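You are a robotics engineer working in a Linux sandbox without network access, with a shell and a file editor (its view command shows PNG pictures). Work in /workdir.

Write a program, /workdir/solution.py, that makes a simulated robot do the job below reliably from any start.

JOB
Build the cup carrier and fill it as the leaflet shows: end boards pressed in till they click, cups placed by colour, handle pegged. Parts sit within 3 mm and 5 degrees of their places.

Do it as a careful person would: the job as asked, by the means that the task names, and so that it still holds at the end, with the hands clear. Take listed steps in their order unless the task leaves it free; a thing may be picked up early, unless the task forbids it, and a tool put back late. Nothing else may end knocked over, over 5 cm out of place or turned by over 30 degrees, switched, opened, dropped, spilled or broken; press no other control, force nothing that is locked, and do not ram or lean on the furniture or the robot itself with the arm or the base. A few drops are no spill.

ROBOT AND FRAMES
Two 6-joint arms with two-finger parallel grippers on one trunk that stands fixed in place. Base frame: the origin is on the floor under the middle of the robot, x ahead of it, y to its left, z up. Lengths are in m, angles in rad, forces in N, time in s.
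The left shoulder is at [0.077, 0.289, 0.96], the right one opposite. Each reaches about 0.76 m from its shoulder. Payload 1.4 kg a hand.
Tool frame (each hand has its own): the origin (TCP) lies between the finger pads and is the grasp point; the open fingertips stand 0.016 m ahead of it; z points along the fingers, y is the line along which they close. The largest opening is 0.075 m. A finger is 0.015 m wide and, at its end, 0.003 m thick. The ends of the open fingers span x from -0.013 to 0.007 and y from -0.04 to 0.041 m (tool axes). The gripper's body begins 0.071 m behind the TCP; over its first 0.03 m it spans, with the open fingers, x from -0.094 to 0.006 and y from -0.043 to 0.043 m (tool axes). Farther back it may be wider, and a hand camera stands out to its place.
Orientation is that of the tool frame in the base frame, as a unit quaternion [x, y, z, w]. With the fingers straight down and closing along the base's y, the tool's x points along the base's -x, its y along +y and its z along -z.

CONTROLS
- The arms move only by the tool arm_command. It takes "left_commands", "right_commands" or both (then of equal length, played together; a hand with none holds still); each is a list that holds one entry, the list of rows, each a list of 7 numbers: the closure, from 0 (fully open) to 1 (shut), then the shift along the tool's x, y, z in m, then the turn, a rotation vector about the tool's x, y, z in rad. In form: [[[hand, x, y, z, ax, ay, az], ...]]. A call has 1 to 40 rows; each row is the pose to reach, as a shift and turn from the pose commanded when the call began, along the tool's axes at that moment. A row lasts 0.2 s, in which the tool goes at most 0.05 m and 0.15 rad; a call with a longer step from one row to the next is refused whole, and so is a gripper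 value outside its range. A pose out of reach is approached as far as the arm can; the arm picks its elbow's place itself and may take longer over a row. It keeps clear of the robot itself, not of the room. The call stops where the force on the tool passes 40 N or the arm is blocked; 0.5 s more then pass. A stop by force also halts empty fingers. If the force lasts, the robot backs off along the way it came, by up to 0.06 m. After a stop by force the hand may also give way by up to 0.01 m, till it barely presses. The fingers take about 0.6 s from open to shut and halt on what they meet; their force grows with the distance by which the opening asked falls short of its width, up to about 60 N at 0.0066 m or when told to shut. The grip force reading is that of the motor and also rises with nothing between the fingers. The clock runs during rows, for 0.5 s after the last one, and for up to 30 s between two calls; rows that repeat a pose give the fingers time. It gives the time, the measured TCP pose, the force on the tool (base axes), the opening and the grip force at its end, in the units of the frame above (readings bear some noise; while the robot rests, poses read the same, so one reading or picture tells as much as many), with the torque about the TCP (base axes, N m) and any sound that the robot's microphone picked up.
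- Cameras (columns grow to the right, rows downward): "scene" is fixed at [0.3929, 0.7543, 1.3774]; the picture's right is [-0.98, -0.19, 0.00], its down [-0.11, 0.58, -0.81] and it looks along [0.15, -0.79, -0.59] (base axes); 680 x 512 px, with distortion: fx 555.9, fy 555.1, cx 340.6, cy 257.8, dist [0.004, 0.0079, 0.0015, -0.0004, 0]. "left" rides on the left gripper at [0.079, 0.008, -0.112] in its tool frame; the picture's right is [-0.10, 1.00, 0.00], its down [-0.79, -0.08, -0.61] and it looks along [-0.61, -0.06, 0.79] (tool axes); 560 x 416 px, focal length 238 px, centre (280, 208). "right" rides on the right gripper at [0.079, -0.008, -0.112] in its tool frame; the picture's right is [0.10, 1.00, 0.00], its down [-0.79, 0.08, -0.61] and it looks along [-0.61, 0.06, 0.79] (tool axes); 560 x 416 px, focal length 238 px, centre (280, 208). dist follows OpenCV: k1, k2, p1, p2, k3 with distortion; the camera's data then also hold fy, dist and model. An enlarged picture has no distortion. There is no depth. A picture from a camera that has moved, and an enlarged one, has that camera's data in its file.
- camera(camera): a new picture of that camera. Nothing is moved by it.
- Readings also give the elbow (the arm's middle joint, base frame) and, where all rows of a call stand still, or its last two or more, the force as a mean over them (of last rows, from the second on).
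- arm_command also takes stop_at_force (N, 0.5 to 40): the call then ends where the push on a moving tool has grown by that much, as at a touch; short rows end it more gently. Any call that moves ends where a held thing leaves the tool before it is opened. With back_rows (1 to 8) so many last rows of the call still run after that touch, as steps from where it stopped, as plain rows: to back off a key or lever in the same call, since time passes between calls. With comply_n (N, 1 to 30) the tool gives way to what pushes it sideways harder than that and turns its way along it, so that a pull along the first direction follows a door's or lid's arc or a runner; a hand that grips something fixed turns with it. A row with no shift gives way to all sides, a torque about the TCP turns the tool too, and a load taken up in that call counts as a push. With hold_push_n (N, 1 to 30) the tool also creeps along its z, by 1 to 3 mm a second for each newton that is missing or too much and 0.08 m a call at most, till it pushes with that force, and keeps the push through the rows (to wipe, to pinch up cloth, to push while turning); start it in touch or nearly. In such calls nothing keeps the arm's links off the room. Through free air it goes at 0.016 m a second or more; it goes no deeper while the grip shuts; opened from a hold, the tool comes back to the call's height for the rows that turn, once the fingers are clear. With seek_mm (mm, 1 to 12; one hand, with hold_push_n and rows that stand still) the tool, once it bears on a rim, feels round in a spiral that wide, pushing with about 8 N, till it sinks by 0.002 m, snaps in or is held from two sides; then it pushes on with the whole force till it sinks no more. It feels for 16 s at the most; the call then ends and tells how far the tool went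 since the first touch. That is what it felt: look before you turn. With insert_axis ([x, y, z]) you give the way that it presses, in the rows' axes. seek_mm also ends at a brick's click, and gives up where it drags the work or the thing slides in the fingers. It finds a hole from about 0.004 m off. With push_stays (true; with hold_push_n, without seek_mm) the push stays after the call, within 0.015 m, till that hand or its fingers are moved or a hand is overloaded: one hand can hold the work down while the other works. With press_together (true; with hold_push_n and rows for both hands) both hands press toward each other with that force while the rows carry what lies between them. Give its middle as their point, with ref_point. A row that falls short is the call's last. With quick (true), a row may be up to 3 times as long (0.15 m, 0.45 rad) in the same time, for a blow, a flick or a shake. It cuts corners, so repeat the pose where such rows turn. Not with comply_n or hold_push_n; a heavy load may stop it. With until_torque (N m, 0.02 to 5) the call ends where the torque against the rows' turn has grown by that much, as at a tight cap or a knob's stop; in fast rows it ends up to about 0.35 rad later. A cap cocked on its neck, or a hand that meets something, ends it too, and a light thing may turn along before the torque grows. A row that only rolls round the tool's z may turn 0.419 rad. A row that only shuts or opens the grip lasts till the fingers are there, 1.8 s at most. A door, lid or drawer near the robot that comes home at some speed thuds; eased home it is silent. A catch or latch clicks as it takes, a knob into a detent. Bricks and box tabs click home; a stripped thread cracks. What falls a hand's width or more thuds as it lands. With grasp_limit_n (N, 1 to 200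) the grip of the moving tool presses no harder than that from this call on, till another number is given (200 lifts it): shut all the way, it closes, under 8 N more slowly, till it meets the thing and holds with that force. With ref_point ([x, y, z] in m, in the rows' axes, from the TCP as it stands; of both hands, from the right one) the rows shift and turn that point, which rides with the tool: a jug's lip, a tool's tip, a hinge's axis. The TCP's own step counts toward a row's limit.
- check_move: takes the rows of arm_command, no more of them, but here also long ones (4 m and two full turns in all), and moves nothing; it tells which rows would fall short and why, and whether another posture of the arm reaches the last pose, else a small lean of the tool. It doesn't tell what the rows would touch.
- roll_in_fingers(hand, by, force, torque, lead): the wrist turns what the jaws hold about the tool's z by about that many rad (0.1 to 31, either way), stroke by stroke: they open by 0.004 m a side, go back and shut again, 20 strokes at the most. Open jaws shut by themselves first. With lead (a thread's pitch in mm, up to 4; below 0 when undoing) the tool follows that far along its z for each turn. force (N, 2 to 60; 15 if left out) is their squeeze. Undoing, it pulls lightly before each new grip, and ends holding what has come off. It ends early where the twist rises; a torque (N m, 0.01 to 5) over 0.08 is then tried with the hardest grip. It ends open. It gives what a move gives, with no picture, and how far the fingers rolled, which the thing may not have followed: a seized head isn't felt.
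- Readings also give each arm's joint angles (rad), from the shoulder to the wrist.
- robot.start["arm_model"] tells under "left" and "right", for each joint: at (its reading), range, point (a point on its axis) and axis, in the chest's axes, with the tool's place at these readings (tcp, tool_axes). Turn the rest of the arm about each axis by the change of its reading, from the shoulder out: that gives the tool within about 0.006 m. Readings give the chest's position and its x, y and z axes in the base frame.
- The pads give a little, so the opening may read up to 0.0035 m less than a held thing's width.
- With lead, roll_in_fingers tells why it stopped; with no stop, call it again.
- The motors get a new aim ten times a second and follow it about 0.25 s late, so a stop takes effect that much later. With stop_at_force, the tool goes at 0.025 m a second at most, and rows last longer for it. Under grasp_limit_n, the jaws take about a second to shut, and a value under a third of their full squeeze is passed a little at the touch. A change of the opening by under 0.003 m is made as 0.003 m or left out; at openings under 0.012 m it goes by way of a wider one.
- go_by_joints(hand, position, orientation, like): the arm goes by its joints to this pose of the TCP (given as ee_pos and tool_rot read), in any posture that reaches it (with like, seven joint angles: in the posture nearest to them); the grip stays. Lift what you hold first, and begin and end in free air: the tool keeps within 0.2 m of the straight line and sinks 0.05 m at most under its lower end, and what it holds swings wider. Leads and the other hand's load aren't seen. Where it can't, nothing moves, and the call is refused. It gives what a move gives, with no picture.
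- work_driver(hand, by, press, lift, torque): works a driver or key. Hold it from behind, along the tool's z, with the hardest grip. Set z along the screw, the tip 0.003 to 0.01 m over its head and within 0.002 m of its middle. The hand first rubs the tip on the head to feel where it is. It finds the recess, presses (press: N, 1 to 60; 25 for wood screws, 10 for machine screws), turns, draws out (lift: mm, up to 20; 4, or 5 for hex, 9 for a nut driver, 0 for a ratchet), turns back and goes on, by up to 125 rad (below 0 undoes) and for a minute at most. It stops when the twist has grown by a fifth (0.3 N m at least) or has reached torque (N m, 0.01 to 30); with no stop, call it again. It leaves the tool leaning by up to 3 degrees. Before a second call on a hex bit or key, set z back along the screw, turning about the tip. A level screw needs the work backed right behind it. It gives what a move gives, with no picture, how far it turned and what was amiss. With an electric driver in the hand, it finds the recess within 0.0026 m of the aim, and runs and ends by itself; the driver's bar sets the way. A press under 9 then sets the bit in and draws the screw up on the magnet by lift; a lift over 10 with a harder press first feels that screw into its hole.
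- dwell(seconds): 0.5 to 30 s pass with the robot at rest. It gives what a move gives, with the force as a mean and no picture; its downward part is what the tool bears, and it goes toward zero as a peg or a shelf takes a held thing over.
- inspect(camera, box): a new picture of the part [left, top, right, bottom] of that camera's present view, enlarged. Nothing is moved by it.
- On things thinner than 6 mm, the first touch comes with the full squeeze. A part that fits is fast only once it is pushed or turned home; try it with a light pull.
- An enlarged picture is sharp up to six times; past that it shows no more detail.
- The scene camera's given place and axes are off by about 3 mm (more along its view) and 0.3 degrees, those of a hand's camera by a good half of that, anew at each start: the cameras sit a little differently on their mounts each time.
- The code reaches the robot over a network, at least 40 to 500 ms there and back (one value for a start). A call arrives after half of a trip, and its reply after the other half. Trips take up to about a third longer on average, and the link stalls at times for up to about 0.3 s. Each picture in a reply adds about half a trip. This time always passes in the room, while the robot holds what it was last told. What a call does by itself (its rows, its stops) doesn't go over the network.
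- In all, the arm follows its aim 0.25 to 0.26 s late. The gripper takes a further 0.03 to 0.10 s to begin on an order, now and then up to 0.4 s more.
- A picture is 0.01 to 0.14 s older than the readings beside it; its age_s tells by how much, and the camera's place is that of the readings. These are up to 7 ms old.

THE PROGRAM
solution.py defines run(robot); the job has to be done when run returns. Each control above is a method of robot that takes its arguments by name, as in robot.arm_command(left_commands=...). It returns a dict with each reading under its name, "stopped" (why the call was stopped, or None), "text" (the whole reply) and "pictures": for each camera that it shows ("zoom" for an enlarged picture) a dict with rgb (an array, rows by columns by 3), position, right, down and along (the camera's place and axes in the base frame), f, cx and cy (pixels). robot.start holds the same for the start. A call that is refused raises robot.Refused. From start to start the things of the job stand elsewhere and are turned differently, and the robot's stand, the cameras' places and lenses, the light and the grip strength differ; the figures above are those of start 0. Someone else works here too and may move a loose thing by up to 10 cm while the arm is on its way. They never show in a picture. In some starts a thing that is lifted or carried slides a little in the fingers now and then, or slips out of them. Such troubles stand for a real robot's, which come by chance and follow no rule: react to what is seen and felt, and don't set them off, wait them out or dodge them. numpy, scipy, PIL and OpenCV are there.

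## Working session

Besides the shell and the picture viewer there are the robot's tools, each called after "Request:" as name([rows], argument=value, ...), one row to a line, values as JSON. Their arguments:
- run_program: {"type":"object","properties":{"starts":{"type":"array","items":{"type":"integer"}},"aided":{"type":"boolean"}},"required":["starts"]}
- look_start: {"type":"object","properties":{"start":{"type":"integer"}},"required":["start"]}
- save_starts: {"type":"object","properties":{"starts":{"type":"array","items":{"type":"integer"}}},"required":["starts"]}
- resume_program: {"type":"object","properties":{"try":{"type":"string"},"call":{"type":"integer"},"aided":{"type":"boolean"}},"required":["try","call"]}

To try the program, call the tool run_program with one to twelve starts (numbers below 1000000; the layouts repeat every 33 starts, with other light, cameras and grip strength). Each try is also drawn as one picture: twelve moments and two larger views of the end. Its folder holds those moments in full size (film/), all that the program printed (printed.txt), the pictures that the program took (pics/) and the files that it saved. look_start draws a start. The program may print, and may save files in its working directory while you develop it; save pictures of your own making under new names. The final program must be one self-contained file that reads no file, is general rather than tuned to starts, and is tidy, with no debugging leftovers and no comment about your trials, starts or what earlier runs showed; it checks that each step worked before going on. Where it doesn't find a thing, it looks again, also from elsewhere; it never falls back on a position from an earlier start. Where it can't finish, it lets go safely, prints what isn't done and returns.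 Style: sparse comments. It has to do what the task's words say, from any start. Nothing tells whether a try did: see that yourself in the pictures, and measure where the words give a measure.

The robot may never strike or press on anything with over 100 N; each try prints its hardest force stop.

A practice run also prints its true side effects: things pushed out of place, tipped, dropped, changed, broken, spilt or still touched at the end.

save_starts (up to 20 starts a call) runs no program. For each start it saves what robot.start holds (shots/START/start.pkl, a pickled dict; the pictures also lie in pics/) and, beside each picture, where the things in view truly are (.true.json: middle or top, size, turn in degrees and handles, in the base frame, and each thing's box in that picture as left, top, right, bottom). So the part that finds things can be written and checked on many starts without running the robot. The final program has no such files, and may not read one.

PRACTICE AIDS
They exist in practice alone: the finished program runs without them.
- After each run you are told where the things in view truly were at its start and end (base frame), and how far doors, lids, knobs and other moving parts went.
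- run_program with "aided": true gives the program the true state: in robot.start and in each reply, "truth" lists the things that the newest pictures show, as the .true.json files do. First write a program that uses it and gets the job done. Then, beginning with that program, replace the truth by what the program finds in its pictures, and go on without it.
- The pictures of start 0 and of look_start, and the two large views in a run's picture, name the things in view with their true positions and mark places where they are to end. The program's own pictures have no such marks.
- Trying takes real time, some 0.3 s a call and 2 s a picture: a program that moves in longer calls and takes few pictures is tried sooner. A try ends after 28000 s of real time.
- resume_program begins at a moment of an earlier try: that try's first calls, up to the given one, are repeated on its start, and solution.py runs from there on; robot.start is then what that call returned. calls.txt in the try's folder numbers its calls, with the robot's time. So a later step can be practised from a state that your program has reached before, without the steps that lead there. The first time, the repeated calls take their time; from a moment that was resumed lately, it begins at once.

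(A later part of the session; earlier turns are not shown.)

```bash
cd /workdir; du -sh runs; df -h /workdir | tail -1; wc -l dev/src/*
```

```text
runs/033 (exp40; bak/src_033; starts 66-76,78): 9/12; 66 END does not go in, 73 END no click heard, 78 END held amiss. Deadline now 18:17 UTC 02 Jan
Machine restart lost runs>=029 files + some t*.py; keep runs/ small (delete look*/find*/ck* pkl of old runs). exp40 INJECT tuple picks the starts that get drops
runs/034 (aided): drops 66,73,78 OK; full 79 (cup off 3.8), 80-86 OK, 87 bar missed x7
3.7G	runs
/dev/vda        252G  5.3G   76G   7% /
   109 dev/src/a_geom.py
   155 dev/src/b_shapes.py
   281 dev/src/c_vision.py
    57 dev/src/d_kin.py
   231 dev/src/e_find.py
   198 dev/src/f_hand.py
    76 dev/src/g_survey.py
    76 dev/src/h_stock.py
    79 dev/src/i_space.py
   200 dev/src/j_grasps.py
   275 dev/src/k_cell.py
   450 dev/src/l_handling.py
   556 dev/src/m_job.py
  2743 total
```

```bash
cd /workdir; grep -n "" runs/034_start87/log.txt | head -150 | cut -c1-220
```

```text
1:32 31s calibration [1.4 1.6 1.7 1.6] 15
2:32 31s calibration [4.  1.7 3.9 2.3 2.4 2.2 1.9 3.6 2.1 2.5 2.  1.3 1.9 1.1] 41
3:32 31s calibration [3.9 1.6 3.9 2.3 2.5 2.2 2.  3.4 2.  2.3 1.8 1.4 1.7 2. ] 43
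4:32 31s rack 0.7 [0.4932 0.3171 0.74  ]
5:32 31s leaflet 1.65 [ 0.8762 -0.0381  0.8625]
6:32 31s green cup 0.83 [ 0.4485 -0.2653  0.766 ]
7:32 31s green cup 0.83 [ 0.5277 -0.2837  0.766 ]
8:32 31s blue cup 0.79 [ 0.7499 -0.2652  0.766 ]
9:32 31s blue cup 0.71 [ 0.5039 -0.1422  0.766 ]
10:32 31s white cup 0.86 [ 0.6398 -0.1478  0.766 ]
11:32 31s white cup 0.84 [ 0.4116 -0.3771  0.766 ]
12:32 31s handle bar 0.46 [0.4835 0.542  0.738 ]
13:32 31s peg block 0.85 [ 0.5439 -0.3529  0.745 ]
14:32 31s peg 0.81 [ 0.6389 -0.3886  0.7368]
15:32 31s peg 0.75 [ 0.4801 -0.3581  0.7368]
16:32 31s checkpoint
17:32 31s PLAN long slat left True 3.9 [ -4.8   0.   45.3   0.  160.    0. ] 0.013342072590184752 0.020006126481538832 [0.4451 1.098  0.9159 0.7149 1.6112 0.1541]
18:33 62s travel left [0, 2, 2]
19:36 69s look [1.0] [0.67] 24 [-0.  -0.8 -0.2 -0.   0.1  0. ] [0.94, 0.91, 0.93] 0.54 [0.54]
20:38 71s look [1.6] [0.69] 35 [ 1.2  0.   0.8  0.1 -0.4 -0.1] [0.96, 0.97, 0.95] 0.56 [0.56]
21:40 75s at [ 0.8 -0.2 -0.6 -0.1 -0.1  0.2]
22:41 77s shut 0.0051 [ 1.2  0.1  0.  -0.2 -0.   0.2]
23:42 80s travel left [2, 2, 1]
24:45 88s watch 1.9 1849 [ 0.0707  0.2637 -0.1244]
25:45 88s travel right [0, 1, 0]
26:48 95s look [1.4, 2.6] [0.73, 0.86] 7 [-0.7  0.9  0.4  0.2  0.6  0.1] [ 0.3 -0.9  1.9 -0.1  0.2  0.3] [1.18, 1.18] 0.78 [0.64, 0.84]
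27:48 95s      seen [-2.2  2.3 41.3  0.2  1.2 -0.1] [ 0.7 -0.6 -0.3] [-0.7 -0.8  1.1 -0.  -0.6  0.1]
28:51 99s look [1.4, 2.6] [0.71, 0.86] 3 [-0.5  0.1 -0.2  0.1  0.  -0.2] [-0.3  1.2  0.4  0.1  0.2 -0.1] [1.17, 1.17] 0.77 [0.61, 0.84]
29:51 99s      seen [-0.8  1.1  7.6 -0.   0.5 -0.1] [ 2.3 -0.5  0. ] [-0.8 -0.7  1.3 -0.2 -0.8  0.1]
30:52 101s      again [-3.2  1.3 10.8  0.   0.5  0.1] [ 2.   0.3 -1. ]
31:53 103s      again [ 1.8 -1.1 15.7 -0.2 -0.4 -0. ] [-4.3  3.1 -0.5]
32:54 104s      in [ 3.2 -0.1  8.3 -0.2 -0.5  0.1] [ 0.5 -1.3 -0.3]
33:55 107s      shaken [-2.8 -0.2 -0.8  0.2  0.6 -0.1] [-0.8  1.6 -0.8]
34:56 109s      down [ 0.   0.9 -1.   0.1  0.1  0.1] [ 3.2 -0.3  5.6]
35:57 110s      pressed [-0.7 -0.2 -1.9  0.1  0.1 -0. ] [ 2.7 -0.8  2.9]
36:60 112s look [1.4, 2.6] [0.72, 0.86] 2 [-0.7 -0.1  0.  -0.2  0.1  0. ] [ 0.1  0.8  0.1 -0.1 -0.  -0. ] [1.16, 1.16] 0.74 [0.62, 0.83]
37:60 112s      seen [ 0.4  0.2  3.6  0.6  0.1 -0.1] [-3.3  2.  -0.5] [-0.7 -0.7  0.7 -0.4 -0.9  0.2]
38:61 114s      down [ 0.1  0.9  1.7  0.5 -0.  -0.1] [ 3.1 -1.8 -1.1]
39:62 116s      pressed [-3.  -0.2 -4.3  0.6  0.6 -0.1] [ 2.9 -1.5  6.8]
40:65 117s look [1.4, 2.6] [0.71, 0.86] 5 [-2.4  0.2 -3.6  0.  -0.3 -0.1] [ 0.1  0.7  0.2  0.  -0.1 -0. ] [1.15, 1.16] 0.74 [0.62, 0.83]
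41:65 117s      seen [ 0.5  0.1  4.6  0.5 -0.1 -0. ] [-4.7  2.9 -1.4] [-0.7 -0.7  0.7 -0.5 -1.1  0.2]
42:68 120s look [1.4, 2.6] [0.71, 0.84] 3 [ 0.6 -0.7  1.6  0.1 -0.1 -0.1] [-0.1  0.   0.2  0.   0.   0. ] [1.15, 1.15] 0.75 [0.62, 0.81]
43:68 120s      seen [-0.4 -0.6  9.2  0.3  0.2  0. ] [-2.6  1.9 -0.5] [-0.8 -0.7  1.4 -0.6 -1.1  0.2]
44:69 122s      again [ 0.6 -0.5 14.5  0.2 -0.3  0.1] [ 0.8 -1.2 -0.5]
45:70 124s      in [ 0.3 -2.7  8.8  0.  -0.1 -0.1] [-0.8  0.2  2.3]
46:71 127s      shaken [ 1.  -0.4  7.6  0.1 -0.3 -0.2] [0.3 0.9 1.5]
47:74 128s look [1.4, 2.6] [0.73, 0.84] 3 [ 1.  -1.1  0.8  0.   0.1  0.2] [-0.5 -0.5  0.9 -0.2  0.1 -0.1] [1.15, 1.15] 0.74 [0.61, 0.8]
48:74 128s      seen [-2.9 -0.1  9.   0.2  0.5 -0.3] [-1.3  0.2 -1. ] [-0.7 -0.8  1.7 -0.6 -1.   0.2]
49:75 131s      again [ 1.7 -1.4 17.1 -0.  -0.5 -0.3] [ 2.2 -1.1 -0.8]
50:76 132s      again [-0.3 -1.2 13.9  0.  -0.  -0.3] [-1.5  1.  -0.7]
51:77 134s      in [ 0.1 -1.6  3.7  0.2 -0.2 -0.3] [ 2.  -1.6  0.7]
52:78 135s      down [ 0.5 -0.8  3.2  0.1 -0.3 -0.2] [-2.8  1.1  0. ]
53:80 139s      pressed [-0.6 -1.4 -1.9 -0.1  0.3  0.2] [ 3.7 -1.8  4.2]
54:83 140s look [1.4, 2.6] [0.71, 0.86] 2 [-0.1  0.4  0.5 -0.1  0.2 -0. ] [ 0.3  0.3  0.  -0.  -0.1  0. ] [1.15, 1.15] 0.74 [0.61, 0.83]
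55:83 140s      seen [ 0.2  0.1  0.9 -0.2 -0.   0.1] [ 0.6 -0.8  0.2] [-0.7 -0.7  0.5 -0.4 -1.3  0.3]
56:88 147s look [1.7, 2.6] [0.73, 0.85] 2 [-0.1  0.9 -0.3 -0.1 -0.1  0. ] [ 0.5  0.   0.3  0.  -0.1  0. ] [1.15, 1.15] 0.72 [0.63, 0.8]
57:88 147s      seen [ 0.4  0.2 -0.1 -1.3 -0.1 -0.1] [-0.8  1.3 -0.8] [0. 0. 0. 0. 0. 0.]
58:88 147s SITS long slat 0.0015671278604901852
59:88 147s checkpoint
60:88 147s drag 19.5 15.9 (array([551.8,  16.4, 730. ,  -0. ,   0. , 166.9]), array([520. ,  40. , 730. ,   0. ,  -0. , 106.9]), 'long slat', 'left')
61:88 147s travel right [0, 1, 0]
62:90 157s travel left [0, 1, 0]
63:92 159s look [1.0] [0.71] 1 [ 0.5 -0.3  1.5 -0.1  0.   0. ] [1.04, 1.04] 0.67 [0.67]
64:94 161s look [1.8] [0.74] 1 [-0.4  0.3 -0.5 -0.1  0.1  0. ] [1.05, 1.05] 0.62 [0.62]
65:96 165s at [-1.1  0.5 -1.1  0.2 -0.2  0. ]
66:97 167s shut 0.0051 [-0.9  0.6 -1.1 -0.1 -0.2 -0. ]
67:99 182s dragged [ 1.7  1.1  1.6 -0.8  0.1 -1.1] [-1.9  0.6  3.1]
68:100 183s dragged [ 0.2 -0.   2.5 -0.2  0.1 -0.3] [-3.1  1.1  2.9]
69:105 190s look [1.7] [0.73] 3 [ 0.1  0.1 -0.8  0.4 -0.  -0.2] [1.05, 1.05] 0.63 [0.63]
70:105 190s checkpoint
71:105 190s drag 11.8 11.8 None
72:105 190s PLAN long slat left True 3.6 [ -2.    0.   44.9   0.  170.    0. ] 0.013672781892277306 0.020001388348651755 [ 0.6532  0.9811  1.127   0.8122  1.4449 -0.6463]
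73:106 193s travel left [0, 1, 0]
74:108 200s look [1.4] [0.7] 29 [ 2.1 -1.9 -0.  -0.1 -0.   0.1] [0.93, 0.97, 0.98] 0.56 [0.56]
75:110 202s look [1.5] [0.68] 45 [-0.1  0.2 -0.3  0.1 -0.3 -0. ] [0.91, 0.91, 0.91] 0.48 [0.48]
76:111 205s at [-1.1 -1.8 -3.2  0.3 -0.6  0.2]
77:112 207s shut 0.0051 [-0.5 -0.9 -1.9  0.2 -0.4  0.1]
78:113 209s travel left [2, 2, 2]
79:116 222s watch 1.9 1848 [ 0.1709  0.2176 -0.116 ]
80:116 222s travel right [0, 2, 2]
81:120 231s look [1.4, 2.0] [0.74, 0.85] 7 [ 2.2  1.9  0.3 -0.3  0.5 -0.1] [ 1.3  0.8 -2.   0.3  0.2  0.1] [1.13, 1.16] 0.74 [0.58, 0.85]
82:120 231s      seen [-0.6  1.7 53.2  0.5 -0.3 -0.5] [ 0.3 -0.2 -0.4] [ 0.8 -1.   3.4  0.2 -0.1  0.2]
83:123 235s look [1.4, 2.3] [0.71, 0.85] 11 [-1.6  0.9 -1.5 -0.   0.   0.1] [ 0.8  0.4  0.7 -0.  -0.1 -0.1] [1.15, 1.16] 0.77 [0.59, 0.85]
84:123 235s      seen [ 1.4  0.3 15.7 -1.2 -0.4 -0.3] [-2.1  1.9 -0.1] [ 0.8 -1.3  3.3  1.8 -0.3  0.1]
85:124 238s      again [-1.6 -0.6  9.3 -0.5  0.2 -0.1] [ 3.1 -1.1 -1. ]
86:125 239s      again [-2.  -1.5 10.9 -0.4  0.3  0.1] [-1.4  0.7 -0.2]
87:126 241s      in [ 0.9  1.2  7.5  0.1 -0.2  0.2] [-1.1  0.5  1.8]
88:127 244s      shaken [ 0.3 -0.3  6.5 -0.1 -0.   0. ] [-1.8  1.2  2.6]
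89:130 245s look [1.4, 2.3] [0.71, 0.85] 15 [-0.7  0.8 -0.7 -0.1 -0.3  0.1] [ 0.8  0.7  0.5 -0.   0.1 -0. ] [1.16, 1.16] 0.77 [0.58, 0.86]
90:130 245s      seen [-1.3 -1.8 10.3 -0.9  0.3  0.2] [ 0.1  0.4 -0.9] [ 0.7 -1.2  3.5  2.3 -0.4 -0.1]
91:131 248s      again [ 0.1  1.2 12.7  0.2 -0.2  0.2] [ 2.7 -0.7 -0.8]
92:132 249s      again [-2.  -1.1 13.1 -0.2  0.2  0.2] [0.5 0.6 0.1]
93:133 250s      in [ 1.7  3.9  8.8  0.5 -0.7  0.3] [-1.6  0.7  1.1]
94:134 254s      shaken [ 0.7 -2.4  0.7 -0.5 -0.1 -0.2] [ 0.8  0.3 -0.6]
95:135 255s      down [ 0.9 -0.6  0.9 -0.3 -0.3 -0. ] [-2.   1.6  0.7]
96:136 257s      pressed [ 1.7 -1.6  0.5 -0.4 -0.3 -0.2] [ 1.2 -0.7  4.8]
97:139 258s look [1.4, 2.4] [0.72, 0.85] 3 [ 0.4 -0.6  1.2  0.2  0.2 -0.1] [-0.   0.   0.2 -0.1  0.1  0.1] [1.15, 1.15] 0.73 [0.54, 0.85]
98:139 258s      seen [ 0.6  0.1  0.6  1.9 -0.  -0.1] [-1.5  0.6 -0.7] [ 0.9 -0.8  3.2 -0.1 -0.3  0.2]
99:144 264s look [1.6, 2.4] [0.75, 0.83] 5 [-0.1  0.8 -0.8 -0.3 -0.3  0. ] [ 0.5 -0.3  0.1 -0.1 -0.  -0. ] [1.14, 1.14] 0.71 [0.59, 0.8]
100:144 264s      seen [ 0.3  0.4  0.2 -0.2  0.1  0.2] [ 0.   0.2 -1.3] [0. 0. 0. 0. 0. 0.]
101:144 264s SITS long slat 0.0009816211756360114
102:144 264s checkpoint
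103:144 264s drag 8.2 8.2 (array([523.9,  41.8, 730. ,  -0. ,   0. , 108.6]), array([460. ,  20. , 730. ,  -0. ,   0. ,  93.6]), 'long slat', 'left')
104:144 264s travel right [2, 2, 0]
105:147 276s travel left [0, 1, 0]
106:149 277s look [1.4] [0.72] 1 [ 0.3  0.6 -1.1 -0.1 -0.  -0. ] [1.01, 1.01] 0.58 [0.58]
107:151 280s look [1.5] [0.73] 2 [ 0.  -0.3 -0.1 -0.1  0.2  0. ] [1.02, 1.03] 0.6 [0.6]
108:152 283s at [-2.2  0.6 -1.6 -0.1 -0.1 -0. ]
109:153 284s shut 0.0051 [-2.2 -0.  -1.  -0.  -0.2 -0. ]
110:154 289s dragged [ 1.6 13.8  0.7 -2.5 -0.4 -0.4] [ 0.8 -0.4  0.7]
111:155 290s dragged [-1.2  2.5  0.3 -2.9 -0.5  0.4] [ 3.  -0.1  2.5]
112:160 297s look [1.5] [0.76] 2 [ 0.   0.2  1.  -0.1 -0.1  0. ] [1.05, 1.05] 0.59 [0.59]
113:160 297s checkpoint
114:160 297s PLAN long slat left True 3.6 [ -2.    0.   44.9   0.  170.    0. ] 0.014001507589529725 0.02002393657285182 [ 0.6542  1.011   1.0711  0.8796  1.4066 -0.8871]
115:161 299s travel left [0, 1, 0]
116:163 307s look [1.4] [0.66] 13 [ 1.2 -1.4  1.4  0.1  0.3 -0.1] [0.92, 0.92, 0.92] 0.54 [0.54]
117:165 309s look [1.5] [0.66] 21 [-0.2  0.1 -0.6  0.2  0.  -0. ] [0.9, 0.91, 0.91] 0.5 [0.5]
118:166 311s at [-2.1 -0.7 -2.2  0.3 -0.3 -0.1]
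119:167 313s shut 0.0051 [-2.  -0.5 -2.1  0.3 -0.3 -0.1]
120:168 316s travel left [1, 2, 2]
121:171 328s watch 1.9 1564 [ 0.1134  0.2875 -0.2035]
122:171 328s travel right [0, 1, 0]
123:174 333s look [1.4, 2.8] [0.7, 0.83] 9 [ 0.9 -0.1 -0.1  0.1  0.  -0.1] [-2.7 -0.1 -1.7  0.1 -0.1 -0. ] [1.09, 1.11, 1.1] 0.69 [0.52, 0.84]
124:174 333s      seen [-2.1 -2.6 49.9 -1.5  0.1 -0.2] [ 1.4 -0.5 -0.3] [ 0.8 -0.9  3.   1.2  0.3  0. ]
125:177 337s look [1.4, 3.2] [0.69, 0.83] 7 [-0.2  1.4 -0.8  0.2  0.  -0.1] [ 0.6  0.6  0.2 -0.  -0.   0. ] [1.12, 1.12, 1.12] 0.72 [0.54, 0.85]
126:177 337s      seen [-0.9  2.6 13.8  0.3  0.1  0.4] [ 1.1 -0.4 -0.4] [ 2.2 -0.8  3.7  0.5  0.5  0.1]
127:178 340s      again [ 0.   1.1 12.   0.2  0.1  0.1] [ 0.1  1.2 -0.4]
128:179 341s      in [-0.8  1.2  6.8  0.3 -0.   0.3] [0.  0.8 1.7]
129:180 344s      shaken [-1.7 -2.3 -0.8 -0.3  0.4  0.1] [-2.2  3.3 -0.9]
130:181 346s      down [-1.5 -0.3 -0.  -0.1  0.2  0.2] [-0.6  0.7 -0.1]
131:182 348s      pressed [-0.7 -0.3 -0.8 -0.1  0.1  0.1] [ 2.  -3.2  5.5]
132:185 349s look [1.4, 3.3] [0.7, 0.83] 4 [-0.8 -0.3  1.  -0.1  0.   0.2] [ 0.2  0.2  0.7 -0.2  0.2 -0. ] [1.11, 1.11, 1.12] 0.71 [0.54, 0.83]
133:185 349s      seen [-1.   0.3  0.6  0.3  0.3 -0. ] [-1.3  1.1 -0.6] [ 2.5 -0.6  3.5  0.2  0.6 -0. ]
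134:190 355s look [1.6, 3.4] [0.69, 0.82] 3 [ 0.1  0.5 -0.8 -0.2 -0.2 -0. ] [ 0.4  0.3  0.1 -0.1  0.   0.1] [1.1, 1.1, 1.1] 0.69 [0.57, 0.79]
135:190 355s      seen [-0.4 -0.   0.4 -0.5  0.2  0. ] [ 0.3  0.5 -0.8] [0. 0. 0. 0. 0. 0.]
136:190 355s SITS long slat 0.0008680476620512067
137:190 355s checkpoint
138:190 355s drag 11.2 11.2 None
139:190 355s PLAN cross slat left True 5.2 [-35.5   0.   43.5   0.  175.    0. ] 0.012530852265232144 0.01304408961975334 [0.5919 0.8777 1.3052 0.816  1.5966 0.6044]
140:191 360s travel left [0, 1, 0]
141:193 367s look [1.4] [0.75] 55 [ 0.4 -2.3  0.7 -0.8  0.6  0.2] [1.14, 1.16] 0.85 [0.85]
142:195 370s look [2.1] [0.81] 28 [ 0.6  0.3  1.8  0.3 -0.2 -0.1] [1.23, 1.23] 0.85 [0.85]
143:198 374s at [-1.3  0.1 -1.4  0.1 -0.3 -0.1]
144:199 376s shut 0.007 [-1.2  0.2 -1.3  0.1 -0.3 -0.1]
145:200 379s travel left [1, 2, 1]
146:203 386s watch 1.9 1723 [ 0.0432  0.2743 -0.1136]
147:203 386s travel right [0, 1, 0]
148:206 389s look [1.6, 2.4] [0.76, 0.81] 9 [ 1.1  2.1 -2.1 -0.1 -0.2 -0.1] [-1.6 -1.5 -2.3  0.2 -0.2 -0.1] [1.21, 1.21] 0.85 [0.81, 0.87]
149:206 389s      seen [ 4.   3.2 89.6 -0.2 -0.5  0.6] [0.8 1.2 0.1] [ 0.4 -0.5  4.7 -0.3  0.4 -0.2]
150:209 393s look [1.7, 3.0] [0.79, 0.82] 5 [-0.3 -0.6 -0.5  0.1 -0.1 -0. ] [-0.5  0.3  0.3  0.   0.   0. ] [1.23, 1.23] 0.86 [0.79, 0.88]
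```

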